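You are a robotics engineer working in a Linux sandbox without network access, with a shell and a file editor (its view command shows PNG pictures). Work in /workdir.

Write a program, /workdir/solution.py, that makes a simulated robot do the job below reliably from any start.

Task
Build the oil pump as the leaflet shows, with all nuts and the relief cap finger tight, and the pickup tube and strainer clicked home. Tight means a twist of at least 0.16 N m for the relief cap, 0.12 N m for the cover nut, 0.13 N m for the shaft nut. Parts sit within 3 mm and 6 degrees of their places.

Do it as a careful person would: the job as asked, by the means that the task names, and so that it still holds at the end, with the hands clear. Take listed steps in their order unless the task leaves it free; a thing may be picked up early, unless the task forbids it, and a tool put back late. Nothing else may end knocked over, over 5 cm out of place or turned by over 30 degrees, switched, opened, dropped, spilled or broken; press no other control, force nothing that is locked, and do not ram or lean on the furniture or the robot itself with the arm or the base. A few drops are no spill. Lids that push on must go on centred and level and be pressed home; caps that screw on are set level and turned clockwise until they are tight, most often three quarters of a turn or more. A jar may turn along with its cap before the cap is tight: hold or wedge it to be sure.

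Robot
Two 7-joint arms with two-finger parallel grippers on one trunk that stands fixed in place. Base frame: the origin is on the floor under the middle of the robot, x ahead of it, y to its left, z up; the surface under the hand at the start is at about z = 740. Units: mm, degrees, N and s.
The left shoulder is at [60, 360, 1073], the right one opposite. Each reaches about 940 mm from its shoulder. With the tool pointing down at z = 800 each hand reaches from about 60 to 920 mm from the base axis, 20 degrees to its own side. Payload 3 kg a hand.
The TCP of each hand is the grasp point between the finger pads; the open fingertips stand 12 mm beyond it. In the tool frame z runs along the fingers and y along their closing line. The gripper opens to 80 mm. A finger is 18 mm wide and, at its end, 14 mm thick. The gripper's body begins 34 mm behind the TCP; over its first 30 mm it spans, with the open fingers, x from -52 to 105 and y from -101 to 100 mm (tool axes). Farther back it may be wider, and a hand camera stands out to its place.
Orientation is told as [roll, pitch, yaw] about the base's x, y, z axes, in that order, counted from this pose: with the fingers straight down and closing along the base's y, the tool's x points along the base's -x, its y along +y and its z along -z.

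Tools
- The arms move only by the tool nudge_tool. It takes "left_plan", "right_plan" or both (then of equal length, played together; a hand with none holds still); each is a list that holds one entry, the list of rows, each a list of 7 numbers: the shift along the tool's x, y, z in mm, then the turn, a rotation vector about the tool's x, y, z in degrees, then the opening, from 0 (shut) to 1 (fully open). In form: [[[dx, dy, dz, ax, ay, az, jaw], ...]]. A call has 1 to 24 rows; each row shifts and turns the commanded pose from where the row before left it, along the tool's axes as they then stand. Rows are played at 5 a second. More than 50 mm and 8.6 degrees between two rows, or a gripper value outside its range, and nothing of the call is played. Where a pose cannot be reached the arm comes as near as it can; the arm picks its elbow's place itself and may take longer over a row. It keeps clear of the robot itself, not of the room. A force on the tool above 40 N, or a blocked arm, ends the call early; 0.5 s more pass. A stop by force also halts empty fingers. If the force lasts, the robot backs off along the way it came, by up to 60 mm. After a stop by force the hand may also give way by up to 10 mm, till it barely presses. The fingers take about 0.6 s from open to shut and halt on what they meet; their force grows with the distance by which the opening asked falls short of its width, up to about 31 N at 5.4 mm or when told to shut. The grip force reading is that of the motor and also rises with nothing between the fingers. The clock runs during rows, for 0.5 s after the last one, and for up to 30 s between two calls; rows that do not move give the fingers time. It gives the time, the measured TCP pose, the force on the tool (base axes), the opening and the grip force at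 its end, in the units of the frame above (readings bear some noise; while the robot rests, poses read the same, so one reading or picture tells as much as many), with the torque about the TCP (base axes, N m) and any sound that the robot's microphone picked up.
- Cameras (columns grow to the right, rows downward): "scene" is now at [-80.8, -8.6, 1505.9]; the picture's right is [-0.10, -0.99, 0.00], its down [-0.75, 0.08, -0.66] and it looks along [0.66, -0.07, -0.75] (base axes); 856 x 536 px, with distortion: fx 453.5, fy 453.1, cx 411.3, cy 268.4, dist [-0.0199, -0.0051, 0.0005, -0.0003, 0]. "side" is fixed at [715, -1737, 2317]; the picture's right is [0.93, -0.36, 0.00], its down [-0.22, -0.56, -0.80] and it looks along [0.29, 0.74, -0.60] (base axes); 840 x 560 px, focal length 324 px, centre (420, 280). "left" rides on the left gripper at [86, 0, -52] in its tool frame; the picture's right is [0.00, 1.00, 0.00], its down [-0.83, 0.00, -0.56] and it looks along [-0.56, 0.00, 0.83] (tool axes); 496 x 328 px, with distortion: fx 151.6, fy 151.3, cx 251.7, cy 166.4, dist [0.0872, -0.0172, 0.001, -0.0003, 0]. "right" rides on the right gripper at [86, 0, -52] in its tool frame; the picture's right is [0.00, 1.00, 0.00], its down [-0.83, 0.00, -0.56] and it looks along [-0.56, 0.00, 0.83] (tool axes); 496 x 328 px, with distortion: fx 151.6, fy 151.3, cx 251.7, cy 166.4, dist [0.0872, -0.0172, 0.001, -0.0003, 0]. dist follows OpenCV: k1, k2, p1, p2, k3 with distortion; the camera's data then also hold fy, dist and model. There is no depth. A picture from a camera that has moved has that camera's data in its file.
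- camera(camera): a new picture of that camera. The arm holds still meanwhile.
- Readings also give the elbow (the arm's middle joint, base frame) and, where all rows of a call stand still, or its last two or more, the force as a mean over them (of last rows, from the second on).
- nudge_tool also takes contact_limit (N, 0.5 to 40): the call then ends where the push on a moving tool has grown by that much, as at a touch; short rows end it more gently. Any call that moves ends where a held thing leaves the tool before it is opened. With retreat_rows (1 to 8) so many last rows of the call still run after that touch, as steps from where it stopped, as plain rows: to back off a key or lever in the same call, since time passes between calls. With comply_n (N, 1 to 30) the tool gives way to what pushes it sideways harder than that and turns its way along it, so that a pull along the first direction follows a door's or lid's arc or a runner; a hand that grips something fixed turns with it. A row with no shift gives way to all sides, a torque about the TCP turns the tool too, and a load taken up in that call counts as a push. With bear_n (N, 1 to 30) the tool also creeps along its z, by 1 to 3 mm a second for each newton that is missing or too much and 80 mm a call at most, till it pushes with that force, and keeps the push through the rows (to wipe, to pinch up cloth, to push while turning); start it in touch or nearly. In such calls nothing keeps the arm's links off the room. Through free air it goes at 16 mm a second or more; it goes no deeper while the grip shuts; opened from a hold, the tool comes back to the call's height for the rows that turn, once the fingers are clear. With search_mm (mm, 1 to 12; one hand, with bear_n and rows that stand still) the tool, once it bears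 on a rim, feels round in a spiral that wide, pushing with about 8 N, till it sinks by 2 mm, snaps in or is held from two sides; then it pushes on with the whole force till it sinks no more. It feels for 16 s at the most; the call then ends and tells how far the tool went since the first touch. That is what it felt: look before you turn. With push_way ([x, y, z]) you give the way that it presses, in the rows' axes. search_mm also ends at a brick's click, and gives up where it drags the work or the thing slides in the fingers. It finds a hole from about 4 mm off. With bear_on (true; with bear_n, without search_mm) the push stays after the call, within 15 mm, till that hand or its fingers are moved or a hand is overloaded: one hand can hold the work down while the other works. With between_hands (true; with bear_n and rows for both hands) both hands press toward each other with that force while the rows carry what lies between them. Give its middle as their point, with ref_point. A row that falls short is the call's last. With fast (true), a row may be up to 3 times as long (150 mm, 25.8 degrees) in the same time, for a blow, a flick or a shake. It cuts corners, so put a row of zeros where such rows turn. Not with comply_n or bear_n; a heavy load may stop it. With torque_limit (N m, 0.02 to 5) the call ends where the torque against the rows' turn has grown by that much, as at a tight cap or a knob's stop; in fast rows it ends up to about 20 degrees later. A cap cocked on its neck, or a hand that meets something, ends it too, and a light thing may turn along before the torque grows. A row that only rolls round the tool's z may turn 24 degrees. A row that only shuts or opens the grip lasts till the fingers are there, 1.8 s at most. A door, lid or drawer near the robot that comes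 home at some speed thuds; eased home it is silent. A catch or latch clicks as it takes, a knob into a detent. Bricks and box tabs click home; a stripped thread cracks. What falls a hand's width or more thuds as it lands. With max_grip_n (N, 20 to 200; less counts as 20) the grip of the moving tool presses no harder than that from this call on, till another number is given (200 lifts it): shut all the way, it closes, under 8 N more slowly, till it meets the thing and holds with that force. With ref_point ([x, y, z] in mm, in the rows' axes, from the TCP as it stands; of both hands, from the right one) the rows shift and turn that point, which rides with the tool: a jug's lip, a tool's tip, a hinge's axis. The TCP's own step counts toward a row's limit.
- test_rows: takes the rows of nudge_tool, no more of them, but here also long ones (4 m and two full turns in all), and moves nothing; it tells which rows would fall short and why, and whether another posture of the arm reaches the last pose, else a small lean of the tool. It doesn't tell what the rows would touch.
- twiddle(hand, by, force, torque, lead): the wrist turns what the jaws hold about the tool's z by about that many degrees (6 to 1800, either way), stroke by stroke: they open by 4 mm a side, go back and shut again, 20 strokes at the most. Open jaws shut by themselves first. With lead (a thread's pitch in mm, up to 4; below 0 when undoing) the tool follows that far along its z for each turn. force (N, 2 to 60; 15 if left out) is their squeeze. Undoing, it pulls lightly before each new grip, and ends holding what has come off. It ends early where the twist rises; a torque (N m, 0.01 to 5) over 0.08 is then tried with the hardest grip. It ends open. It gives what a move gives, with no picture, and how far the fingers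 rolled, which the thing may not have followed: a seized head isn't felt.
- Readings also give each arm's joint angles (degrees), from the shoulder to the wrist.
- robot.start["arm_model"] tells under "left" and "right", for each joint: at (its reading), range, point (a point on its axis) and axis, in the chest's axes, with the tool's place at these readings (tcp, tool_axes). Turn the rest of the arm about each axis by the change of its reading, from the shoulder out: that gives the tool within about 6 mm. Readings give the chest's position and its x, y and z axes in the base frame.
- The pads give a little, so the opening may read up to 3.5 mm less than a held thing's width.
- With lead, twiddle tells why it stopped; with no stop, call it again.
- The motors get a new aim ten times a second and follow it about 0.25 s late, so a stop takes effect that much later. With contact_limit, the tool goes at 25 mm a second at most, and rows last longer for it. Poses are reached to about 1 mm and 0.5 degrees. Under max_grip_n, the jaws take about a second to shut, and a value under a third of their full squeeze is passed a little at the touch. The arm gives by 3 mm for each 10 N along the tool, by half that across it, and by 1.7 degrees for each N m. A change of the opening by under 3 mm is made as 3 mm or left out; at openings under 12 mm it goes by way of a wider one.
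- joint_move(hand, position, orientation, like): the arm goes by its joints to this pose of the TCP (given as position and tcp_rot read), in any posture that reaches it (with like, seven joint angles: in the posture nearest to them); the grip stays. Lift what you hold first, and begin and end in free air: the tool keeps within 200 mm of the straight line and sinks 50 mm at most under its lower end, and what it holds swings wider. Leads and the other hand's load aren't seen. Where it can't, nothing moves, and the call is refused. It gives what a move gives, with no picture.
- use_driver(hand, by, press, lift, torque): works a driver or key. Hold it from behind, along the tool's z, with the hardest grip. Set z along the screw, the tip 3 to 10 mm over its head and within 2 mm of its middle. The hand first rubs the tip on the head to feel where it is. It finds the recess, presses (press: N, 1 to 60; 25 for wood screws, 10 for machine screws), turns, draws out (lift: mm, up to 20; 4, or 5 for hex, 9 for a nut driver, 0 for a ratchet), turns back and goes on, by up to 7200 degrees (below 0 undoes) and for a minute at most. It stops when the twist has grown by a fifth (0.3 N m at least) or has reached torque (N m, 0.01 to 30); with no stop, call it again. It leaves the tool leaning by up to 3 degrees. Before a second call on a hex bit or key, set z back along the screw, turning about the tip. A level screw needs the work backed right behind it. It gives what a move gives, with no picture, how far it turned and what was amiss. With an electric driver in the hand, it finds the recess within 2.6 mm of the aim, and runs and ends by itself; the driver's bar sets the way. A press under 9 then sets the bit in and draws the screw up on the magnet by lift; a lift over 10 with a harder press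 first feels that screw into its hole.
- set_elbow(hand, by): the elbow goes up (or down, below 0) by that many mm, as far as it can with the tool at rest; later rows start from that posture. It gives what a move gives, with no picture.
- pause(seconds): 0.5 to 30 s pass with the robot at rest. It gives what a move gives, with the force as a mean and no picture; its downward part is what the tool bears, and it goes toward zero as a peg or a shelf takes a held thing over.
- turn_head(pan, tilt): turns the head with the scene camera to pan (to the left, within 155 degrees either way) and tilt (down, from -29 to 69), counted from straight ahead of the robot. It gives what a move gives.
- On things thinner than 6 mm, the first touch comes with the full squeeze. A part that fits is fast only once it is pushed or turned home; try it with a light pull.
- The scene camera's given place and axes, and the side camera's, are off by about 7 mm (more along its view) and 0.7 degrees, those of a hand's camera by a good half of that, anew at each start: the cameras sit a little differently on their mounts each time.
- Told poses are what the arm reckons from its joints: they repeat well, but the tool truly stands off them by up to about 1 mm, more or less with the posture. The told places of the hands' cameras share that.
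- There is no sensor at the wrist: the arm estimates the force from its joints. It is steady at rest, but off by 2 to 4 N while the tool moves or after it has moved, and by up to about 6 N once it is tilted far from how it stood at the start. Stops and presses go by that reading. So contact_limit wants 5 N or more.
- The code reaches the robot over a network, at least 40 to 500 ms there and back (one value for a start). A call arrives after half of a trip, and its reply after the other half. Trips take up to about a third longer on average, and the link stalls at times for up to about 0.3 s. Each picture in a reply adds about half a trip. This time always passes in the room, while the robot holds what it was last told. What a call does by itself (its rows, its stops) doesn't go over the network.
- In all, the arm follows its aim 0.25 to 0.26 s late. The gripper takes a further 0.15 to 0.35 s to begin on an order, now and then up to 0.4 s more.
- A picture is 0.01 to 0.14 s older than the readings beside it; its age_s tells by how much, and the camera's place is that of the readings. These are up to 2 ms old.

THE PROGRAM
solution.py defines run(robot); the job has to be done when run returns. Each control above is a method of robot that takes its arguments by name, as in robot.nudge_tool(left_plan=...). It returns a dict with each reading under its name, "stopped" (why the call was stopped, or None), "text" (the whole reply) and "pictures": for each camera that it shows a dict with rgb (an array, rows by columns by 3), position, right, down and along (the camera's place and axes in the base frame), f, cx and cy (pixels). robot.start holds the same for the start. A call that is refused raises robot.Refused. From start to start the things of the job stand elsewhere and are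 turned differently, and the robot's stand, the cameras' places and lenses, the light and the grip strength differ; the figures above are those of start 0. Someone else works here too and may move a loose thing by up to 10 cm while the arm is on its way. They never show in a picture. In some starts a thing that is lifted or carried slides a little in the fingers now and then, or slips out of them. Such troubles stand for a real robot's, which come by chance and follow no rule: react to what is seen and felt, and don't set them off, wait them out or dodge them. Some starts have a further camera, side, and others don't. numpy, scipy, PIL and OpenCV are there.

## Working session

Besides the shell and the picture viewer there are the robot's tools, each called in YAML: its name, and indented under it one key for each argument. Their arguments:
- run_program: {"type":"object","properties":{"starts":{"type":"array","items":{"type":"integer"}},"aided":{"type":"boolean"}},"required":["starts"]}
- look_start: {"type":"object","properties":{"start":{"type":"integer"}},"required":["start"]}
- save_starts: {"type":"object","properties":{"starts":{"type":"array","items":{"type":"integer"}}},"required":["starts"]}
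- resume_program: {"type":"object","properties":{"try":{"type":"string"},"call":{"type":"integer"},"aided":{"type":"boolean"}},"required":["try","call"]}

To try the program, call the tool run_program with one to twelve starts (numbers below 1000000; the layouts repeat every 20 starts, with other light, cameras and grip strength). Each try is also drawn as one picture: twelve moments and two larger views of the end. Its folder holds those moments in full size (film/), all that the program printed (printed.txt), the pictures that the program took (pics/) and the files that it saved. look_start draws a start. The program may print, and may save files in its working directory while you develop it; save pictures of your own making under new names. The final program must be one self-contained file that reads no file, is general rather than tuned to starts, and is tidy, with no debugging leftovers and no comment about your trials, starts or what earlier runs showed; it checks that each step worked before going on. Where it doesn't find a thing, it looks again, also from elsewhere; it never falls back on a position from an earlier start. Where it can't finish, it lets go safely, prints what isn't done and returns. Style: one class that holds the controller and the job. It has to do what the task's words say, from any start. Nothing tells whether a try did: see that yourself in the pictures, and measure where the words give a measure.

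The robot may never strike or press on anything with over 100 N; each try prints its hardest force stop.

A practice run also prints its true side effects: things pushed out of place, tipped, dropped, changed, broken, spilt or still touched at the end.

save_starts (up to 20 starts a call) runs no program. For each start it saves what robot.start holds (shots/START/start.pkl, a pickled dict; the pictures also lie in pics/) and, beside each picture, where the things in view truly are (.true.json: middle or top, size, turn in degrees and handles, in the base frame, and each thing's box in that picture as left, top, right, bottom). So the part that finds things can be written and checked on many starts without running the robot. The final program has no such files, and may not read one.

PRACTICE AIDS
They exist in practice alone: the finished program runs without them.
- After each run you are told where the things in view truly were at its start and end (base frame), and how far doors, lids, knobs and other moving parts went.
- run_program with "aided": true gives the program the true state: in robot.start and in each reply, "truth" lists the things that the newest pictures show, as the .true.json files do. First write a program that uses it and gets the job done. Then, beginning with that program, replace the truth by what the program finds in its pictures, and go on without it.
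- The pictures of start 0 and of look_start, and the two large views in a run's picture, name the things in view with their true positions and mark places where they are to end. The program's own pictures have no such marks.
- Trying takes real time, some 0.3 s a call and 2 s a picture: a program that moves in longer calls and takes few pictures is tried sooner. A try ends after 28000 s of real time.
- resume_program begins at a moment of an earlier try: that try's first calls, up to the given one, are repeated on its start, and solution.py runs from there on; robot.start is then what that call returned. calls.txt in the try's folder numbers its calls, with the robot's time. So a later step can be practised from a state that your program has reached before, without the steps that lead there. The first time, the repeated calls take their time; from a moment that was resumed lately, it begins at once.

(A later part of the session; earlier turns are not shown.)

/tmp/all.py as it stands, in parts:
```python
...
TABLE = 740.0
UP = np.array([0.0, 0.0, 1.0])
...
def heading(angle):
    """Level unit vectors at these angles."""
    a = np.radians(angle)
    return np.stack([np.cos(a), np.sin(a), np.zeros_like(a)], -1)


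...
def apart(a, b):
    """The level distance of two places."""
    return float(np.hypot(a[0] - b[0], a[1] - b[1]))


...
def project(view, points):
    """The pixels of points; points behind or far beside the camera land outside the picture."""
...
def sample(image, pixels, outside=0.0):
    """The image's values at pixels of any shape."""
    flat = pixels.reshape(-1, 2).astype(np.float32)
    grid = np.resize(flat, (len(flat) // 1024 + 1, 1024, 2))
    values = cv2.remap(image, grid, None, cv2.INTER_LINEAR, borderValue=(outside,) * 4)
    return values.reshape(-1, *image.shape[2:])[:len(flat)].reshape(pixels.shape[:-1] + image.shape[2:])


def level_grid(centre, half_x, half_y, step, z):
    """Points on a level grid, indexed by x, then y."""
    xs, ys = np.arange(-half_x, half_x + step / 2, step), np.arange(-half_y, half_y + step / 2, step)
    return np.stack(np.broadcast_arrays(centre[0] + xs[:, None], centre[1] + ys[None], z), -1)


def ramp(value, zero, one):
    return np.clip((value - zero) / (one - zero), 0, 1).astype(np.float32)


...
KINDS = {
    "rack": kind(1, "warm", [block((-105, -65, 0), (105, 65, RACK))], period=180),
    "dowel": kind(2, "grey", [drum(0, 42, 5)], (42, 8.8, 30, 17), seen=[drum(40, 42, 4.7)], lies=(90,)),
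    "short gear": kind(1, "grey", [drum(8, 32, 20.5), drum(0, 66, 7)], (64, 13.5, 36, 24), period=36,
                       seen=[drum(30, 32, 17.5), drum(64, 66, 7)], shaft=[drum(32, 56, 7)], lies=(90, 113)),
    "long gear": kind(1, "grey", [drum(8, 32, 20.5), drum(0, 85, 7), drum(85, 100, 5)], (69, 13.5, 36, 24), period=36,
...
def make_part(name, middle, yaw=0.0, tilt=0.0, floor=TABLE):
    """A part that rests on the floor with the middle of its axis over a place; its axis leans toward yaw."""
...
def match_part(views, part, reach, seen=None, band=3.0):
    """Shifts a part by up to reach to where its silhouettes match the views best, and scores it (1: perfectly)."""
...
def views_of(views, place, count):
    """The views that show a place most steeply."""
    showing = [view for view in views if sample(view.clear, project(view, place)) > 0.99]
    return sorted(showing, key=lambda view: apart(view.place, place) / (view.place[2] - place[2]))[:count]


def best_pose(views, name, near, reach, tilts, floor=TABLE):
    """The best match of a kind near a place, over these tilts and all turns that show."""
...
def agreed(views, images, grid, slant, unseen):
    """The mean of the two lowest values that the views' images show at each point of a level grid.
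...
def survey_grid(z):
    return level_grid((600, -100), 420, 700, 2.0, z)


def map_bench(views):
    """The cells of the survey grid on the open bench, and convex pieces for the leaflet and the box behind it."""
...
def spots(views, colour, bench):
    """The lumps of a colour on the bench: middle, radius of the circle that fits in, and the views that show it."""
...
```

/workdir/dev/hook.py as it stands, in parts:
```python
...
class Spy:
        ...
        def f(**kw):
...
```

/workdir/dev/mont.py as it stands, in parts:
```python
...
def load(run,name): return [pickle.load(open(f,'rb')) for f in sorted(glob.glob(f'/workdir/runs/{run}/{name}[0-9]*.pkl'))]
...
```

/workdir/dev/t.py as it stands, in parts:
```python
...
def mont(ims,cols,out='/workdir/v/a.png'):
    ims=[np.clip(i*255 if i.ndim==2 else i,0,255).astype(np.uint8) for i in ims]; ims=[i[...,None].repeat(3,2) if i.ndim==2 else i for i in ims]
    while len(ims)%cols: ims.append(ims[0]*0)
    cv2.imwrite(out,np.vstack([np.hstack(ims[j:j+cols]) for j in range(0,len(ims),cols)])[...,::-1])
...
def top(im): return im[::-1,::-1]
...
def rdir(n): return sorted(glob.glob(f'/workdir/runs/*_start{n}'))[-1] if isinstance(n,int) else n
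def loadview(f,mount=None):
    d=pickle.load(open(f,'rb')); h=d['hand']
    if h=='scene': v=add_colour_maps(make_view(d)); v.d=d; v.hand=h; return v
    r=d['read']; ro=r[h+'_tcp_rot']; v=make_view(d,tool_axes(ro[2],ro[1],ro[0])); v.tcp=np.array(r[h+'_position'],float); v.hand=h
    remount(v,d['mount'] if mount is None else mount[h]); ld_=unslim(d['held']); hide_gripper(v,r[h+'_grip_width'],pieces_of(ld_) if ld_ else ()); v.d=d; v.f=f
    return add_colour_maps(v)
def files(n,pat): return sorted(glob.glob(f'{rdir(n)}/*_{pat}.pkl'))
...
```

run_program:
  starts: [100,102,104,107,108,109,110,114]
  aided: true

```text
start 100: the program ran to its end; ended at 1963 s after 1062 calls; force stops 0; side effects: none; picture: runs/027_start100/film.png
truly, at the start (base frame, mm): oil pump body middle [644.0, -20.0, 772.0], turned -3.0 degrees; dowel middle [624.0, 322.0, 765.0], turned -90.0 degrees; dowel middle [624.0, 272.0, 765.0], turned -90.0 degrees; long-shaft gear middle [680.0, 83.0, 790.0], turned 29.0 degrees; short-shaft gear middle [807.0, 189.0, 773.0], turned 51.0 degrees; relief plunger middle [594.0, 75.0, 753.0], turned -53.0 degrees; relief spring middle [533.0, 302.0, 758.0], turned 26.0 degrees; pump cover middle [629.0, -358.0, 752.0], turned 2.0 degrees; flanged bush middle [534.0, 242.0, 752.0], turned -78.0 degrees; flanged bush middle [495.0, 15.0, 752.0], turned 108.0 degrees; drive gear middle [705.0, -209.0, 750.0], turned -137.0 degrees; relief cap middle [545.0, 399.0, 755.0], turned -17.0 degrees; cover nut middle [500.0, -319.0, 745.0], turned 27.0 degrees; cover nut middle [427.0, -238.0, 745.0], turned 17.0 degrees; cover nut middle [579.0, -154.0, 745.0], turned 108.0 degrees; cover nut middle [730.0, -409.0, 745.0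], turned -167.0 degrees
truly, at the end (base frame, mm): oil pump body middle [643.0, -20.0, 772.0], turned -2.0 degrees; dowel middle [674.0, -30.0, 775.0], turned -91.0 degrees; dowel middle [567.0, -16.0, 775.0], turned -92.0 degrees; long-shaft gear middle [602.0, -18.0, 795.0], turned 1.0 degrees; short-shaft gear middle [638.0, -20.0, 778.0], turned 80.0 degrees; pump cover middle [620.0, -19.0, 792.0], turned -3.0 degrees; flanged bush middle [602.0, -18.0, 799.0], turned -104.0 degrees; flanged bush middle [638.0, -20.0, 799.0], turned 57.0 degrees; drive gear middle [603.0, -18.0, 822.0], turned -170.0 degrees; relief cap middle [717.0, -23.0, 796.0], turned -28.0 degrees; cover nut middle [565.0, 23.0, 796.0], turned 37.0 degrees; cover nut middle [679.0, 18.0, 796.0], turned 2.0 degrees; cover nut middle [562.0, -55.0, 796.0], turned 108.0 degrees; cover nut middle [676.0, -60.0, 796.0], turned -143.0 degrees; shaft nut middle [602.0, -18.0, 837.0], turned 83.0 degrees; pickup tube middle [637.0, 13.0, 832.0], turned -83.0 degrees
survey t129 n19 []
bush: it slipped out of the fingers
  #234 recover left
  #235 search [494, 15, 883]
   found [('bush', [496, 13, 752], 0, 0.85)]
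cover nut: it did not get tight
  #583 recover right
  #584 take again cover nut
cover nut: it did not get tight
  #891 recover right
  #892 take again cover nut
drive gear: it slipped out of the fingers
  #919 recover right
  #920 search [684, -180, 850]
   found [('drive gear', [702, -211, 750], 0, 0.76)]
The pump is built.
feels plunger nut tube strainer
end t1963 cpu118 calls1062

start 102: the program ran to its end; ended at 2088 s after 986 calls; force stops 0; side effects: none; picture: runs/027_start102/film.png
truly, at the start (base frame, mm): oil pump body middle [578.0, -57.0, 772.0], turned -92.0 degrees; dowel middle [480.0, 239.0, 765.0], turned -83.0 degrees; dowel middle [486.0, 189.0, 765.0], turned -83.0 degrees; long-shaft gear middle [370.0, 129.0, 790.0], turned 1.0 degrees; short-shaft gear middle [397.0, 205.0, 773.0], turned -147.0 degrees; relief plunger middle [341.0, 304.0, 753.0], turned 160.0 degrees; relief spring middle [310.0, 157.0, 758.0], turned -25.0 degrees; pump cover middle [594.0, -380.0, 752.0], turned 36.0 degrees; flanged bush middle [700.0, 288.0, 752.0], turned 92.0 degrees; flanged bush middle [636.0, 160.0, 752.0], turned -61.0 degrees; drive gear middle [503.0, -591.0, 750.0], turned 141.0 degrees; relief cap middle [289.0, 265.0, 755.0], turned 61.0 degrees; cover nut middle [433.0, -44.0, 745.0], turned 18.0 degrees; cover nut middle [340.0, -390.0, 745.0], turned -176.0 degrees; cover nut middle [316.0, -293.0, 745.0], turned 31.0 degrees; cover nut middle [285.0, -528.0, 745.0], turned -94.0 degrees
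truly, at the end (base frame, mm): oil pump body middle [577.0, -57.0, 772.0], turned -91.0 degrees; dowel middle [579.0, 20.0, 775.0], turned -64.0 degrees; dowel middle [567.0, -88.0, 775.0], turned -102.0 degrees; long-shaft gear middle [578.0, -16.0, 795.0], turned -1.0 degrees; short-shaft gear middle [577.0, -52.0, 778.0], turned -162.0 degrees; pump cover middle [577.0, -34.0, 792.0], turned -91.0 degrees; flanged bush middle [577.0, -52.0, 799.0], turned 91.0 degrees; flanged bush middle [578.0, -16.0, 799.0], turned -63.0 degrees; drive gear middle [503.0, -591.0, 750.0], turned 141.0 degrees; relief cap middle [576.0, -131.0, 796.0], turned 68.0 degrees; cover nut middle [618.0, 22.0, 796.0], turned -116.0 degrees; cover nut middle [540.0, 24.0, 796.0], turned -104.0 degrees; cover nut middle [616.0, -92.0, 796.0], turned 20.0 degrees; cover nut middle [285.0, -528.0, 745.0], turned -94.0 degrees; shaft nut middle [637.0, -252.0, 745.0], turned 38.0 degrees; pickup tube middle [349.0, -29.0, 759.0], turned 152.0 degrees
survey t150 n17 []
  #82 hover doubt dowel
  #86 hover doubt dowel
  #90 SLID dowel tool [-0.1, 0.7, -4.7] tilt 0
  #101 hover doubt dowel
  #105 hover doubt dowel
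  #110 SLID dowel tool [-1.0, 0.8, -3.5] tilt 0
  #237 proud cover 1.4
  #508 search False
   found [('drive gear', [502, -590, 750], 0, 0.61)]
cover nut: it was not found
  #564 recover right
  #564 search False
   found [('drive gear', [502, -590, 750], 0, 0.61)]
cover nut: it was not found
  #617 recover left
  #617 search False
   found [('drive gear', [502, -590, 750], 0, 0.61)]
cover nut: it was not found
  #668 recover right
  #668 search False
   found [('drive gear', [502, -590, 750], 0, 0.61)]
cover nut: it was not found
  #720 recover left
  #720 search False
   found [('drive gear', [502, -590, 750], 0, 0.61)]
cover nut: it was not found
  #776 recover right
  #776 search False
   found [('drive gear', [502, -590, 750], 0, 0.61)]
cover nut: it was not found
  #829 recover left
  #829 search False
   found [('drive gear', [502, -590, 750], 0, 0.61)]
cover nut: it was not found
  #880 recover right
  #880 search False
   found [('drive gear', [502, -590, 750], 0, 0.61)]
cover nut: it was not found
  #934 recover left
  #934 search False
   found [('drive gear', [502, -590, 750], 0, 0.61)]
cover nut: it was not found
  #985 recover right
Not fitted: cover nut, drive gear, shaft nut, tube, strainer
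feels dowel cover nut nut
end t2088 cpu170 calls986

start 104: the program ran to its end; ended at 1508 s after 704 calls; force stops 0; side effects: none; picture: runs/027_start104/film.png
truly, at the start (base frame, mm): oil pump body middle [627.0, -121.0, 772.0], turned 69.0 degrees; dowel middle [638.0, 255.0, 765.0], turned -90.0 degrees; dowel middle [638.0, 205.0, 765.0], turned -90.0 degrees; long-shaft gear middle [517.0, 62.0, 790.0], turned 3.0 degrees; short-shaft gear middle [461.0, 152.0, 773.0], turned -4.0 degrees; relief plunger middle [443.0, 76.0, 753.0], turned 82.0 degrees; relief spring middle [786.0, 238.0, 758.0], turned 156.0 degrees; pump cover middle [755.0, -377.0, 752.0], turned -9.0 degrees; flanged bush middle [532.0, 128.0, 752.0], turned -130.0 degrees; flanged bush middle [756.0, -2.0, 752.0], turned 84.0 degrees; drive gear middle [501.0, -293.0, 750.0], turned -61.0 degrees; relief cap middle [570.0, 297.0, 755.0], turned 103.0 degrees; cover nut middle [743.0, -237.0, 745.0], turned -83.0 degrees; cover nut middle [560.0, -441.0, 745.0], turned -131.0 degrees; cover nut middle [485.0, -66.0, 745.0], turned -54.0 degrees; cover nut middle [439.0, -79.0, 745.0], turned 38.0 degrees
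truly, at the end (base frame, mm): oil pump body middle [627.0, -121.0, 772.0], turned 69.0 degrees; dowel middle [646.0, -95.0, 775.0], turned -92.0 degrees; long-shaft gear middle [612.0, -158.0, 795.0], turned -41.0 degrees; short-shaft gear middle [625.0, -125.0, 778.0], turned 14.0 degrees; pump cover middle [618.0, -142.0, 792.0], turned 69.0 degrees; flanged bush middle [625.0, -125.0, 799.0], turned 124.0 degrees; drive gear middle [612.0, -158.0, 822.0], turned -36.0 degrees; relief cap middle [654.0, -52.0, 796.0], turned 109.0 degrees; cover nut middle [675.0, -103.0, 796.0], turned -77.0 degrees; cover nut middle [562.0, -181.0, 796.0], turned -138.0 degrees; cover nut middle [603.0, -75.0, 796.0], turned -136.0 degrees; cover nut middle [634.0, -209.0, 796.0], turned 54.0 degrees; shaft nut middle [612.0, -158.0, 837.0], turned -52.0 degrees; pickup tube middle [593.0, -116.0, 832.0], turned 99.0 degrees; strainer middle [593.0, -116.0, 870.0], turned 85.0 degrees; turbine shaft middle [510.0, -900.0, 836.0], turned -90.0 degrees
survey t122 n19 []
  #702 proud strainer 2.1
The pump is built.
feels plunger cap nut nut tube strainer
end t1508 cpu88 calls704

start 107: the program ran to its end; ended at 879 s after 421 calls; force stops 0; side effects: none; picture: runs/027_start107/film.png
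truly, at the start (base frame, mm): oil pump body middle [492.0, -110.0, 772.0], turned -90.0 degrees; dowel middle [589.0, 225.0, 765.0], turned -82.0 degrees; dowel middle [596.0, 176.0, 765.0], turned -82.0 degrees; long-shaft gear middle [439.0, 102.0, 790.0], turned -157.0 degrees; short-shaft gear middle [336.0, -38.0, 773.0], turned -5.0 degrees; relief plunger middle [598.0, -224.0, 753.0], turned 159.0 degrees; relief spring middle [600.0, -296.0, 758.0], turned -106.0 degrees; pump cover middle [417.0, -332.0, 752.0], turned -78.0 degrees; flanged bush middle [365.0, 19.0, 752.0], turned 108.0 degrees; flanged bush middle [483.0, 24.0, 752.0], turned 149.0 degrees; drive gear middle [634.0, -114.0, 750.0], turned 161.0 degrees; relief cap middle [377.0, -126.0, 755.0], turned -142.0 degrees; cover nut middle [542.0, -306.0, 745.0], turned -144.0 degrees; cover nut middle [384.0, -190.0, 745.0], turned 83.0 degrees; cover nut middle [530.0, -601.0, 745.0], turned -110.0 degrees; cover nut middle [533.0, -438.0, 745.0], turned 103.0 degrees
truly, at the end (base frame, mm): oil pump body middle [492.0, -110.0, 772.0], turned -90.0 degrees; dowel middle [492.0, -33.0, 775.0], turned -63.0 degrees; dowel middle [483.0, -141.0, 775.0], turned -83.0 degrees; long-shaft gear middle [492.0, -69.0, 795.0], turned -161.0 degrees; short-shaft gear middle [492.0, -105.0, 778.0], turned -3.0 degrees; pump cover middle [492.0, -88.0, 792.0], turned -90.0 degrees; flanged bush middle [492.0, -70.0, 799.0], turned 111.0 degrees; flanged bush middle [529.0, 25.0, 752.0], turned 70.0 degrees; drive gear middle [634.0, -114.0, 750.0], turned 161.0 degrees; relief cap middle [492.0, -184.0, 796.0], turned -110.0 degrees; cover nut middle [542.0, -306.0, 745.0], turned -144.0 degrees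; cover nut middle [384.0, -190.0, 745.0], turned 83.0 degrees; cover nut middle [530.0, -601.0, 745.0], turned -110.0 degrees; cover nut middle [533.0, -438.0, 745.0], turned 103.0 degrees; shaft nut middle [374.0, -515.0, 745.0], turned 167.0 degrees; pickup tube middle [540.0, 140.0, 767.0], turned 172.0 degrees
  #73 search [544, 137, 759]
   found [('tube', [546, 137, 759], 77.1, 0.28)]
survey t190 n19 [('tube', 77.1, 0.28)]
  #254 hover doubt bush
bush: it slipped out of the fingers
  #261 recover left
  #262 search [482, 12, 890]
   found [('bush', [511, 36, 752], 0, 0.6)]
  #276 hover doubt bush
bush: the fingers did not close on it
  #283 recover left
  #284 search [515, 38, 752]
   found [('bush', [514, 35, 752], 0, 0.54)]
  #297 hover doubt bush
  #301 hover doubt bush
bush: the fingers did not close on it
  #304 recover left
  #305 search [516, 32, 752]
   found [('bush', [517, 32, 752], 0, 0.54)]
bush: the fingers did not close on it
  #321 recover left
  #322 search [520, 32, 752]
   found [('bush', [518, 31, 752], 0, 0.55)]
bush: the fingers did not close on it
  #338 recover left
  #339 search [521, 31, 752]
   found [('bush', [520, 30, 752], 0, 0.55)]
bush: the fingers did not close on it
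  #356 recover left
  #357 search [523, 30, 752]
   found [('bush', [521, 30, 752], 0, 0.56)]
  #370 hover doubt bush
bush: the fingers did not close on it
  #377 recover left
  #378 search [525, 30, 752]
   found [('bush', [523, 28, 752], 0, 0.56)]
  #391 hover doubt bush
  #395 hover doubt bush
bush: the fingers did not close on it
  #398 recover left
  #399 search [525, 25, 752]
   found [('bush', [526, 26, 752], 0, 0.57)]
  #412 hover doubt bush
  #416 hover doubt bush
bush: the fingers did not close on it
  #419 recover left
Not fitted: bush, cover nut, cover nut, cover nut, cover nut, drive gear, shaft nut, tube, strainer
feels dowel
end t879 cpu117 calls421

start 108: the program ran to its end; ended at 1808 s after 796 calls; force stops 0; side effects: none; picture: runs/027_start108/film.png
truly, at the start (base frame, mm): oil pump body middle [449.0, -90.0, 772.0], turned -3.0 degrees; dowel middle [488.0, 305.0, 765.0], turned -90.0 degrees; dowel middle [488.0, 255.0, 765.0], turned -90.0 degrees; long-shaft gear middle [516.0, 77.0, 790.0], turned -174.0 degrees; short-shaft gear middle [560.0, 392.0, 773.0], turned 156.0 degrees; relief plunger middle [649.0, 307.0, 753.0], turned 86.0 degrees; relief spring middle [365.0, 165.0, 758.0], turned -133.0 degrees; pump cover middle [553.0, -285.0, 752.0], turned -92.0 degrees; flanged bush middle [424.0, 374.0, 752.0], turned -175.0 degrees; flanged bush middle [365.0, 220.0, 752.0], turned 178.0 degrees; drive gear middle [367.0, -207.0, 750.0], turned -108.0 degrees; relief cap middle [352.0, 40.0, 755.0], turned -111.0 degrees; cover nut middle [447.0, 74.0, 745.0], turned 124.0 degrees; cover nut middle [305.0, -105.0, 745.0], turned 94.0 degrees; cover nut middle [653.0, -303.0, 745.0], turned 82.0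 degrees; cover nut middle [446.0, -315.0, 745.0], turned 57.0 degrees
truly, at the end (base frame, mm): oil pump body middle [446.0, -92.0, 772.0], turned -4.0 degrees; dowel middle [477.0, -103.0, 775.0], turned -57.0 degrees; dowel middle [370.0, -87.0, 775.0], turned -50.0 degrees; long-shaft gear middle [405.0, -89.0, 795.0], turned 165.0 degrees; pump cover middle [424.0, -90.0, 792.0], turned -4.0 degrees; flanged bush middle [441.0, -91.0, 799.0], turned -175.0 degrees; drive gear middle [405.0, -89.0, 822.0], turned 159.0 degrees; relief cap middle [520.0, -96.0, 796.0], turned -143.0 degrees; cover nut middle [483.0, -55.0, 796.0], turned 58.0 degrees; cover nut middle [478.0, -133.0, 796.0], turned -28.0 degrees; cover nut middle [369.0, -48.0, 796.0], turned 152.0 degrees; cover nut middle [364.0, -125.0, 796.0], turned 29.0 degrees; shaft nut middle [405.0, -89.0, 837.0], turned -113.0 degrees; pickup tube middle [441.0, -58.0, 832.0], turned -91.0 degrees; strainer middle [441.0, -58.0, 870.0], turned 8.0 degrees; turbine shaft middle [360.0, -850.0, 836.0], turned -90.0 degrees
survey t144 n18 [('dowel', 0, 0.45)]
  #81 hover doubt dowel
  #85 hover doubt dowel
  #89 SLID dowel tool [1.4, 0.3, -2.6] tilt 0
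  #100 hover doubt dowel
  #104 hover doubt dowel
  #109 SLID dowel tool [-1.0, -0.8, -4.1] tilt 1
bush: it did not go in
  #258 recover right
  #259 set down bush 0.0
  #547 set down cover nut 0.0
  #712 set down tube 77.1
  #737 proud tube 1.4
strainer: it did not go in
  #760 recover right
  #761 set down strainer 0.0
  #794 proud strainer 1.7
The pump is built.
feels cover bush!248 bush!250 bush!252 bush!254 bush!256 bush!258 bush nut nut nut tube strainer strainer strainer strainer strainer strainer strainer
end t1808 cpu90 calls796

start 109: the program ran to its end; ended at 1585 s after 712 calls; force stops 0; side effects: none; picture: runs/027_start109/film.png
truly, at the start (base frame, mm): oil pump body middle [487.0, -118.0, 772.0], turned -154.0 degrees; dowel middle [522.0, 366.0, 765.0], turned -88.0 degrees; dowel middle [524.0, 316.0, 765.0], turned -88.0 degrees; long-shaft gear middle [727.0, 264.0, 790.0], turned -87.0 degrees; short-shaft gear middle [677.0, 3.0, 773.0], turned 57.0 degrees; relief plunger middle [853.0, 304.0, 753.0], turned 55.0 degrees; relief spring middle [507.0, 102.0, 758.0], turned -82.0 degrees; pump cover middle [674.0, -305.0, 752.0], turned 87.0 degrees; flanged bush middle [419.0, 246.0, 752.0], turned -46.0 degrees; flanged bush middle [557.0, 16.0, 752.0], turned 169.0 degrees; drive gear middle [436.0, 63.0, 750.0], turned -118.0 degrees; relief cap middle [742.0, 129.0, 755.0], turned 132.0 degrees; cover nut middle [748.0, -111.0, 745.0], turned 60.0 degrees; cover nut middle [410.0, -358.0, 745.0], turned 60.0 degrees; cover nut middle [510.0, -279.0, 745.0], turned -145.0 degrees; cover nut middle [643.0, -149.0, 745.0], turned -180.0 degrees
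truly, at the end (base frame, mm): oil pump body middle [484.0, -119.0, 772.0], turned -155.0 degrees; dowel middle [452.0, -124.0, 775.0], turned -92.0 degrees; long-shaft gear middle [521.0, -102.0, 795.0], turned -123.0 degrees; short-shaft gear middle [488.0, -117.0, 778.0], turned 85.0 degrees; pump cover middle [504.0, -109.0, 792.0], turned -155.0 degrees; flanged bush middle [488.0, -116.0, 799.0], turned -137.0 degrees; drive gear middle [521.0, -102.0, 822.0], turned -126.0 degrees; relief cap middle [417.0, -150.0, 796.0], turned 149.0 degrees; cover nut middle [437.0, -98.0, 796.0], turned 180.0 degrees; cover nut middle [573.0, -121.0, 796.0], turned 59.0 degrees; cover nut middle [469.0, -168.0, 796.0], turned -155.0 degrees; cover nut middle [540.0, -50.0, 796.0], turned 131.0 degrees; shaft nut middle [521.0, -102.0, 837.0], turned 9.0 degrees; pickup tube middle [505.0, -146.0, 832.0], turned 95.0 degrees; strainer middle [505.0, -146.0, 870.0], turned -69.0 degrees; turbine shaft middle [460.0, -800.0, 836.0], turned -90.0 degrees
survey t129 n19 []
  #139 hover doubt plunger
  #149 SLID plunger tool [1.2, 0.6, 0.3] tilt 16
  #583 hover doubt shaft nut
shaft nut: it is no longer where it was seen
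  #585 recover right
  #586 search [419, -246, 746]
   found [('shaft nut', [504, -291, 746], 0, 0.83)]
strainer: the pump's body was not found
  #685 recover right
  #710 proud strainer 1.4
The pump is built.
feels plunger cover strainer
end t1585 cpu95 calls712

start 110: the program ran to its end; ended at 1844 s after 759 calls; force stops 0; side effects: none; picture: runs/027_start110/film.png
truly, at the start (base frame, mm): oil pump body middle [707.0, -81.0, 772.0], turned -128.0 degrees; dowel middle [609.0, 240.0, 765.0], turned -98.0 degrees; dowel middle [603.0, 190.0, 765.0], turned -98.0 degrees; long-shaft gear middle [468.0, 267.0, 790.0], turned -98.0 degrees; short-shaft gear middle [551.0, -53.0, 773.0], turned -85.0 degrees; relief plunger middle [777.0, 224.0, 753.0], turned -3.0 degrees; relief spring middle [461.0, -1.0, 758.0], turned 0.0 degrees; pump cover middle [634.0, -494.0, 752.0], turned 5.0 degrees; flanged bush middle [496.0, -46.0, 752.0], turned -82.0 degrees; flanged bush middle [455.0, 209.0, 752.0], turned -53.0 degrees; drive gear middle [649.0, -361.0, 750.0], turned 160.0 degrees; relief cap middle [477.0, -116.0, 755.0], turned 53.0 degrees; cover nut middle [562.0, -401.0, 745.0], turned 179.0 degrees; cover nut middle [451.0, -256.0, 745.0], turned 99.0 degrees; cover nut middle [520.0, -176.0, 745.0], turned -141.0 degrees; cover nut middle [683.0, -257.0, 745.0], turned 26.0 degrees
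truly, at the end (base frame, mm): oil pump body middle [704.0, -82.0, 772.0], turned -126.0 degrees; pump cover middle [718.0, -64.0, 792.0], turned -126.0 degrees; flanged bush middle [707.0, -78.0, 799.0], turned -38.0 degrees; drive gear middle [728.0, -49.0, 822.0], turned 18.0 degrees; relief cap middle [660.0, -142.0, 796.0], turned 94.0 degrees; cover nut middle [719.0, 5.0, 796.0], turned 104.0 degrees; cover nut middle [715.0, -133.0, 796.0], turned -122.0 degrees; cover nut middle [652.0, -87.0, 796.0], turned -27.0 degrees; shaft nut middle [728.0, -49.0, 837.0], turned -173.0 degrees; pickup tube middle [736.0, -95.0, 832.0], turned -79.0 degrees; strainer middle [587.0, -241.0, 746.0], turned 85.0 degrees; turbine shaft middle [510.0, -900.0, 836.0], turned -90.0 degrees
survey t142 n19 []
  #216 proud cover 2.2
  #651 set down tube 77.1
strainer: the pump's body was not found
  #694 recover right
strainer: the pump's body was not found
  #702 recover right
strainer: the pump's body was not found
  #710 recover right
strainer: the pump's body was not found
  #718 recover right
strainer: the pump's body was not found
  #726 recover right
strainer: the pump's body was not found
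  #734 recover right
strainer: the pump's body was not found
  #742 recover right
strainer: the pump's body was not found
  #750 recover right
strainer: the pump's body was not found
  #758 recover right
Not fitted: strainer
feels dowel gear nut nut nut nut gear tube tube tube
end t1844 cpu125 calls759

start 114: the program ran to its end; ended at 949 s after 461 calls; force stops 0; side effects: none; picture: runs/027_start114/film.png
truly, at the start (base frame, mm): oil pump body middle [521.0, -60.0, 772.0], turned -87.0 degrees; dowel middle [585.0, 280.0, 765.0], turned -95.0 degrees; dowel middle [581.0, 230.0, 765.0], turned -95.0 degrees; long-shaft gear middle [663.0, -33.0, 790.0], turned -74.0 degrees; short-shaft gear middle [732.0, -76.0, 773.0], turned -118.0 degrees; relief plunger middle [609.0, -250.0, 753.0], turned 174.0 degrees; relief spring middle [571.0, -192.0, 758.0], turned 177.0 degrees; pump cover middle [711.0, -440.0, 752.0], turned -175.0 degrees; flanged bush middle [469.0, 204.0, 752.0], turned -39.0 degrees; flanged bush middle [777.0, 164.0, 752.0], turned -170.0 degrees; drive gear middle [679.0, -284.0, 750.0], turned 119.0 degrees; relief cap middle [617.0, -171.0, 755.0], turned -99.0 degrees; cover nut middle [499.0, -367.0, 745.0], turned 82.0 degrees; cover nut middle [475.0, -251.0, 745.0], turned 150.0 degrees; cover nut middle [522.0, -412.0, 745.0], turned 65.0 degrees; cover nut middle [413.0, -207.0, 745.0], turned -141.0 degrees
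truly, at the end (base frame, mm): oil pump body middle [521.0, -60.0, 772.0], turned -87.0 degrees; dowel middle [514.0, -92.0, 775.0], turned -92.0 degrees; dowel middle [517.0, 16.0, 775.0], turned -62.0 degrees; long-shaft gear middle [519.0, -20.0, 795.0], turned -84.0 degrees; short-shaft gear middle [521.0, -55.0, 778.0], turned -33.0 degrees; pump cover middle [520.0, -38.0, 792.0], turned -87.0 degrees; flanged bush middle [519.0, -20.0, 799.0], turned -37.0 degrees; flanged bush middle [672.0, -30.0, 752.0], turned -16.0 degrees; drive gear middle [679.0, -284.0, 750.0], turned 119.0 degrees; relief cap middle [525.0, -134.0, 796.0], turned -47.0 degrees; cover nut middle [499.0, -367.0, 745.0], turned 82.0 degrees; cover nut middle [475.0, -251.0, 745.0], turned 150.0 degrees; cover nut middle [522.0, -412.0, 745.0], turned 65.0 degrees; cover nut middle [413.0, -207.0, 745.0], turned -141.0 degrees; shaft nut middle [525.0, -188.0, 745.0], turned 86.0 degrees; pickup tube middle [734.0, 71.0, 759.0], turned 168.0 degrees
  #71 search [338, -668, 745]
   found [('dowel', [458, -295, 761], 0, 0.28)]
  #82 search [349, -679, 761]
   found [('dowel', [373, -273, 761], 0, 0.44)]
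survey t166 n18 [('dowel', 0, 0.28), ('dowel', 0, 0.44)]
dowel: it is no longer where it was seen
  #95 recover right
  #96 search [458, -295, 761]
   found [('dowel', [497, 47, 761], 0, 0.71)]
dowel: it is no longer where it was seen
  #109 recover left
  #110 search [373, -273, 761]
   found [('dowel', [489, 42, 761], 0, 0.63)]
dowel: there is no way to take it
  #120 recover right
  #120 search [489, 42, 761]
   found [('dowel', [579, 228, 765], 0, 0.61)]
  #237 SLID relief cap tool [0.8, 0.7, 2.9] tilt 4
  #305 hover doubt bush
bush: it is no longer where it was seen
  #307 recover left
  #308 search [776, 164, 752]
   found [('bush', [840, 126, 752], 0, 0.84)]
bush: it slipped out of the fingers
  #324 recover left
  #325 search [579, 2, 891]
   found [('bush', [659, -53, 752], 80, 0.84)]
  #339 set down bush 0.0
bush: it slipped out of the fingers
  #340 recover left
  #341 search [654, -31, 798]
   found [('bush', [674, -34, 752], 0, 0.59)]
bush: the fingers did not close on it
  #359 recover left
  #360 search [677, -33, 752]
   found [('bush', [673, -33, 752], 0, 0.54)]
bush: the fingers did not close on it
  #378 recover left
  #379 search [676, -31, 752]
   found [('bush', [672, -32, 752], 0, 0.53)]
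bush: the fingers did not close on it
  #397 recover left
  #398 search [676, -32, 752]
   found [('bush', [673, -34, 752], 0, 0.54)]
bush: the fingers did not close on it
  #415 recover left
  #416 search [675, -33, 752]
   found [('bush', [672, -33, 752], 0, 0.53)]
  #433 hover doubt bush
bush: the fingers did not close on it
  #440 recover left
  #441 search [673, -30, 752]
   found [('bush', [669, -30, 752], 0, 0.54)]
bush: the fingers did not close on it
  #459 recover left
Not fitted: bush, cover nut, cover nut, cover nut, cover nut, drive gear, shaft nut, tube, strainer
feels gear cap
end t949 cpu149 calls461
```

```bash
cd /workdir; grep -H "slipped\|SLID" runs/02[2-7]_*/printed.txt | sed 's#runs/##; s#/printed.txt##' ; for r in 027_start100 027_start107 027_start114; do grep -B3 "held thing left" runs/$r/log.txt | sed -E "s/ j\[[^]]*\]//" | cut -c1-140; done
```

```text
024_start60:  #849 SLID cover nut tool [-0.4, 0.3, 2.6] tilt 1
024_start60:strainer: it slipped out of the fingers
024_start64:short gear: it slipped out of the fingers
024_start64:short gear: it slipped out of the fingers
024_start64:long gear: it slipped out of the fingers
024_start64:bush: it slipped out of the fingers
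024_start64:  #1101 SLID cover nut tool [0.2, -0.6, 2.1] tilt 0
025_start61:cover: it slipped out of the fingers
025_start61:  #383 SLID cover nut tool [-0.1, 0.1, 3.0] tilt 1
025_start66:  #241 SLID bush tool [-0.7, 0.1, 0.0] tilt 3
025_start66:  #273 SLID cover nut tool [-0.4, 0.3, 3.7] tilt 0
025_start66:  #1008 SLID cover nut tool [-0.4, 0.4, 3.4] tilt 0
025_start71:plunger: it slipped out of the fingers
025_start83:  #111 SLID short gear tool [2.0, 0.7, 0.8] tilt 0
027_start100:bush: it slipped out of the fingers
027_start100:drive gear: it slipped out of the fingers
027_start102:  #90 SLID dowel tool [-0.1, 0.7, -4.7] tilt 0
027_start102:  #110 SLID dowel tool [-1.0, 0.8, -3.5] tilt 0
027_start107:bush: it slipped out of the fingers
027_start108:  #89 SLID dowel tool [1.4, 0.3, -2.6] tilt 0
027_start108:  #109 SLID dowel tool [-1.0, -0.8, -4.1] tilt 1
027_start109:  #149 SLID plunger tool [1.2, 0.6, 0.3] tilt 16
027_start114:  #237 SLID relief cap tool [0.8, 0.7, 2.9] tilt 4
027_start114:bush: it slipped out of the fingers
027_start114:bush: it slipped out of the fingers
#231 camera left hover_bush
#232 t494.2 nudge5 l [494.4, 14.0, 769.7] [-0.1, 0.0, 10.0] F[-0.3, 1.6, 2.0] M0.07 w45.7 g0 {'contact_limit': 8}  
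#233 t495.6 nudge1 l [494.3, 14.0, 769.8] [-0.2, 0.1, 10.0] F[-1.2, 1.3, 2.8] M0.09 w25.0 g28   
#234 t497.2 nudge11 l [494.5, 15.4, 882.6] [-0.1, 0.0, 10.0] F[-1.0, -0.8, 1.1] M0.15 w0.0 g21  stopped in row 3 (left hand): the held thing
--
#916 camera right hover_drive-gear
#917 t1643.0 nudge6 r [703.4, -209.4, 764.1] [0.0, 0.1, 124.5] F[0.1, -1.6, 0.9] M0.03 w49.9 g0 {'contact_limit': 8}  
#918 t1645.0 nudge1 r [703.3, -209.5, 763.8] [0.0, 0.1, 124.9] F[1.0, -1.0, 1.0] M0.07 w29.3 g28   
#919 t1646.9 nudge9 r [684.2, -180.0, 850.2] [0.0, 0.0, 133.1] F[0.1, -0.1, 0.2] M0.16 w0.0 g22  stopped in row 4 (right hand): the held thi
#258 camera left hover_bush
#259 t559.2 nudge5 l [483.7, 23.5, 769.8] [0.1, 0.2, -80.2] F[0.9, -2.1, -1.3] M0.13 w45.9 g0 {'contact_limit': 8}  
#260 t560.6 nudge1 l [483.7, 23.6, 769.8] [0.1, 0.2, -80.2] F[0.8, -1.9, -0.9] M0.1 w25.0 g29   
#261 t562.3 nudge11 l [482.1, 12.0, 889.7] [-0.1, 0.0, -84.2] F[0.8, -0.5, 0.3] M0.06 w0.0 g20  stopped in row 4 (left hand): the held thing
#321 camera left hover_bush
#322 t655.5 nudge5 l [838.4, 127.9, 770.8] [-0.2, -8.0, -50.1] F[-0.2, -0.2, 1.9] M0.07 w46.2 g0 {'contact_limit': 8}  
#323 t657.3 nudge1 l [838.4, 128.0, 771.0] [-0.2, -8.0, -50.1] F[-0.3, 0.2, 1.8] M0.02 w24.6 g26   
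#324 t661.0 nudge16 l [579.3, 1.9, 891.2] [0.1, -0.8, 29.7] F[0.5, 0.5, -0.9] M-0.05 w0.0 g19  stopped in row 14 (left hand): the held thing
--
#337 camera left hover_bush
#338 t687.7 nudge8 l [665.7, -36.6, 757.8] [0.0, 45.1, 68.2] F[1.5, -1.4, 1.0] M0.17 w45.6 g0 {'contact_limit': 8}  
#339 t689.4 nudge1 l [665.7, -36.6, 758.0] [0.0, 45.1, 68.2] F[1.5, -1.6, 0.9] M0.2 w24.9 g26   
#340 t692.6 nudge24 l [654.1, -31.2, 797.9] [-0.3, 17.5, -9.8] F[0.3, 0.9, -0.5] M0.18 w0.0 g18  stopped in row 12 (left hand): the held thi
```

```bash
cd /workdir; cat > dev/y4.py <<'E'
exec(open('/workdir/dev/t.py').read())
def svy(r):
    fs=files(r,'survey'); later=[f for f in sorted(glob.glob(r+'/[0-9]*.pkl')) if f>fs[-1]]
    ds=[pickle.load(open(f,'rb')) for f in fs+later[:40]]; mount={}
    for d in ds: mount[d['hand']]=d['mount']
    vs=[loadview(f,mount) for f in fs]; vs=[v for v in vs if v.hand!='scene']
    vs=[v for v in vs if abs(v.place[2]-980)<25 and v.d['loose']==[]]; body=ds[len(fs)]['body']
    return vs,body,ds
if __name__=='__main__' and len(sys.argv)>1:
  ims=[]
  for n in sys.argv[1:]:
    r=rdir(int(n)); vs,body,ds=svy(r); bench,walls=map_bench(vs); print(n,len(vs))
    for s in spots(vs,'warm',bench):
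        if s.radius>20: p=best_pose(s.views,'rack',s.place,35,[0]); print(s.place,s.radius,p.foot,p.yaw,p.score)
    g=survey_grid(TABLE+6); im=np.dstack([agreed(vs,[v.maps['warm'] for v in vs],g,55,0),agreed(vs,[v.maps['grey'] for v in vs],g,55,0),bench*.4]); ims.append(top(im*255))
  mont(ims,2)
E
python dev/y4.py 102 108 114 107
```

```text
102 23
[486.73 229.45 760.  ] 38.26548 [477.95 202.48 740.  ] 7.9799999999999995 0.22817368351601816
108 26
114 26
[628.46 259.23 772.  ] 49.327824 [613.69 224.87 740.  ] 85.005 0.27369517699560153
[643.33 121.56 746.  ] 24.548182 [610.58 159.65 740.  ] 86.985 0.22149918508749622
107 26
[629.42 181.52 772.  ] 63.236725 [631.56 154.81 740.  ] 98.01 0.466534239964175
[647.03 114.79 746.  ] 54.047848 [632.14 153.76 740.  ] 98.01 0.4511435625542899
```

View /workdir/v/a.png

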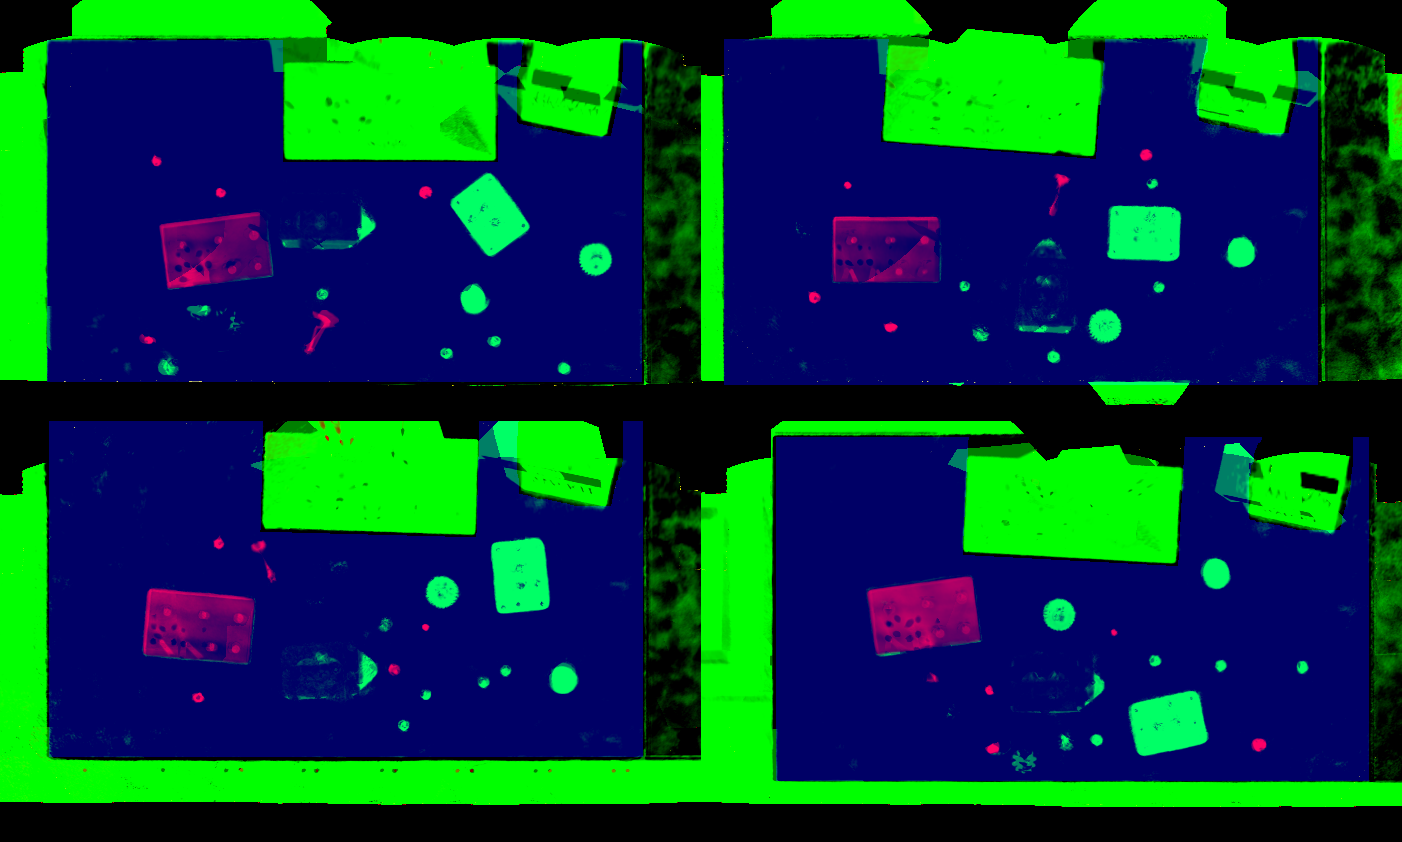

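```bash
cd /workdir; cat > dev/y5.py <<'E'
exec(open('/workdir/dev/y4.py').read().split("if __name__")[0])
for n in (102,108,114,107,100,104,109,110,61,83):
    vs,body,ds=svy(rdir(n)); D=[t for d in ds for t in d['truth'] or [] if t['name']=='dowel' and t['centre'][2]==765]
    a=max(D,key=lambda t:t['centre'][1]); c=np.array(a['centre'])+heading(a['yaw'])*75+heading(a['yaw']+90)*30; c[2]=754; o=[]
    for v in views_of(vs,c,5):
        g=level_grid(c,25,25,3.,754); u=project(v,g); b=np.log(v.bench_colour+6); rgb=np.median(sample(v.rgb,u).reshape(-1,3),0)
        o.append(f"{v.hand[0]} w{np.median(sample(v.warm,u)):.2f} g{np.median(sample(v.green,u)):.2f} o{np.median(sample(v.orange,u)):.2f} l{np.median(sample(v.light,u)):.2f} G{b[1]-(b[0]+b[2])/2:.2f} {rgb.astype(int).tolist()}{v.bench_colour.astype(int).tolist()}".replace('0.','.').replace(', ',','))
    print(n,' | '.join(o[:3]))
E
python dev/y5.py
```

```text
102 l w.43 g.31 o.19 l.37 G.17 [152,122,88][74,90,76] | l w.49 g.30 o.21 l.37 G.17 [162,130,94][78,96,83] | r w.43 g.34 o.18 l.38 G.17 [184,151,109][89,110,94]
108 l w.47 g.27 o.21 l.54 G.18 [147,128,100][57,79,74] | l w.44 g.30 o.19 l.51 G.19 [148,130,105][60,84,78] | l w.50 g.30 o.22 l.42 G.18 [132,115,89][58,81,76]
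114 l w.42 g.11 o.19 l.57 G.15 [149,120,92][58,72,64] | l w.29 g-.09 o.15 l.68 G.15 [172,147,126][64,80,72] | l w.48 g.16 o.21 l.43 G.15 [143,114,85][64,79,71]
107 l w.43 g.23 o.19 l.38 G.16 [151,124,93][72,90,80] | l w.34 g.06 o.17 l.44 G.16 [163,137,110][76,95,85] | l w.42 g.21 o.18 l.38 G.15 [142,117,90][67,85,78]
100 l w.43 g.21 o.19 l.42 G.16 [124,96,70][56,67,57] | l w.39 g.03 o.17 l.33 G.17 [140,109,85][71,88,75] | l w.38 g.20 o.17 l.38 G.16 [149,118,88][73,87,74]
104 l w.44 g.08 o.19 l.47 G.14 [148,122,97][64,81,76] | l w.35 g.01 o.15 l.54 G.14 [194,167,142][82,104,98] | l w.47 g.08 o.20 l.42 G.13 [146,119,95][66,84,80]
109 l w.48 g-.10 o.22 l.42 G.12 [117,92,75][52,65,62] | l w.43 g-.11 o.19 l.44 G.12 [131,105,85][58,72,69] | l w.21 g-.39 o.12 l.64 G.11 [161,140,136][65,80,77]
110 l w.43 g-.08 o.20 l.54 G.13 [145,111,87][58,69,62] | l w.27 g-.26 o.14 l.70 G.15 [195,161,141][71,87,78] | l w.47 g-.04 o.21 l.42 G.12 [134,103,79][60,72,66]
61 l w.44 g.27 o.19 l.50 G.16 [127,105,78][54,67,59] | l w.50 g.29 o.22 l.44 G.17 [115,94,69][49,64,58] | l w.18 g.00 o.10 l.67 G.18 [169,153,138][66,86,76]
83 l w.43 g.30 o.18 l.45 G.17 [165,131,95][74,90,76] | l w.42 g.27 o.17 l.43 G.16 [179,147,110][83,102,89] | l w.37 g.23 o.16 l.42 G.17 [172,142,105][82,100,85]
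```

```bash
cd /workdir; cat > dev/y5.py <<'E'
exec(open('/workdir/dev/y4.py').read().split("if __name__")[0])
for n in (102,108,114,107,100,104,109,110,61,83):
    vs,body,ds=svy(rdir(n)); D={tuple(t['centre']) for d in ds for t in d['truth'] or [] if t['name']=='dowel' and t['centre'][2]==765}; o=[]
    bench,_=map_bench(vs)
    for c in D:
        w=views_of(vs,np.array(c),6); p=make_part('dowel',c,0,0,744); f=match_part(w,p,8); o.append(f'{f.score:.2f}')
        o.append('w'+'/'.join('%.2f'%sample(v.warm,project(v,f.foot+42*UP)) for v in w[:3]))
        for lo,hi in((.3,.12),(.22,.06)):
            for v in w: v.maps['x']=ramp(v.green,.8,.3)*ramp(v.warm,lo,hi)*ramp(v.warm,-.4,-.2)
            p.colour='x'; o.append(f'{match_part(w,p,8).score:.2f}')
        o.append('|')
    for v in vs: v.maps['wood']=ramp(v.warm,.02,.2)
    KINDS['rack'].colour='wood'
    for s in spots(vs,'wood',bench):
        if s.radius>24: p=best_pose(s.views,'rack',s.place,35,[0]); o.append(f'r{s.radius:.0f} {p.foot[:2].round()} {p.yaw:.0f} {p.score:.2f}')
    print(n,*o)
    if n==102:
        for s in spots(vs,'grey',bench):
            if apart(s.place,(285,-528))<30: print(s.place,s.radius,len(s.views),[(v.place.round(),project(v,s.place).round()) for v in s.views],best_pose(s.views,'cover nut',s.place,12,[0]).score)
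        print([(v.place.round().tolist()) for v in vs])
E
python dev/y5.py
```

```text
102 0.75 w-0.16/0.29/0.02 0.73 0.64 | 0.71 w-0.18/0.23/0.09 0.70 0.61 | r67 [522. 169.] 97 0.68
[ 284.34 -527.94  746.  ] 10.399623 3 [(array([ 298., -619.,  977.]), array([328.,  46.])), (array([ 298., -409.,  977.]), array([143.,  41.])), (array([ 760., -621.,  977.]), array([259., 258.]))] 0.7124386700425136
[[303.0, 422.0, 976.0], [454.0, 422.0, 976.0], [454.0, 211.0, 976.0], [304.0, 212.0, 976.0], [303.0, 2.0, 975.0], [453.0, 2.0, 976.0], [448.0, -199.0, 976.0], [299.0, -199.0, 977.0], [298.0, -409.0, 977.0], [448.0, -409.0, 977.0], [449.0, -619.0, 976.0], [298.0, -619.0, 977.0], [586.0, -30.0, 977.0], [592.0, -32.0, 976.0], [610.0, 422.0, 976.0], [762.0, 415.0, 976.0], [761.0, 204.0, 977.0], [610.0, 212.0, 976.0], [608.0, 2.0, 976.0], [603.0, -199.0, 978.0], [602.0, -410.0, 977.0], [760.0, -621.0, 977.0], [602.0, -619.0, 977.0]]
108 0.66 w-0.08/0.03/0.25 0.59 0.47 | 0.68 w0.15/0.10/0.21 0.52 0.29 | 0.68 w0.16/0.10/0.21 0.52 0.29 | r67 [523. 231.] 90 0.70
114 0.61 w0.02/0.25/-0.04 0.60 0.49 | 0.58 w0.11/0.01/0.20 0.46 0.33 | r67 [612. 204.] 85 0.76
107 0.79 w-0.06/0.11/-0.15 0.77 0.66 | 0.76 w-0.17/0.12/-0.04 0.77 0.68 | r71 [633. 154.] 98 0.71 r67 [633. 155.] 98 0.71 r67 [633. 155.] 98 0.65
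100 0.67 w0.01/-0.02/0.26 0.69 0.56 | 0.74 w-0.03/-0.11/-0.07 0.84 0.77 | r67 [657. 246.] 90 0.77
104 0.48 w-0.18/-0.06/0.38 0.55 0.51 | 0.58 w-0.13/0.11/0.29 0.58 0.48 | r65 [671. 180.] 90 0.77
109 0.63 w0.05/0.06/0.26 0.54 0.40 | 0.68 w0.06/0.07/0.21 0.56 0.41 | r69 [557. 292.] 92 0.80
110 0.60 w-0.13/0.23/-0.08 0.64 0.56 | 0.58 w-0.05/0.01/0.18 0.61 0.52 | 0.60 w-0.13/0.23/-0.08 0.63 0.55 | r68 [634. 162.] 83 0.67 r67 [634. 162.] 83 0.64
61 0.67 w0.04/0.08/0.24 0.57 0.41 | 0.64 w0.02/0.02/-0.00 0.59 0.50 | r67 [553. 132.] 83 0.71
83 0.68 w-0.13/0.02/0.19 0.71 0.60 | 0.73 w0.04/0.02/0.05 0.74 0.62 | r67 [688. 229.] 92 0.70 r27 [752. 353.] 55 0.10
```

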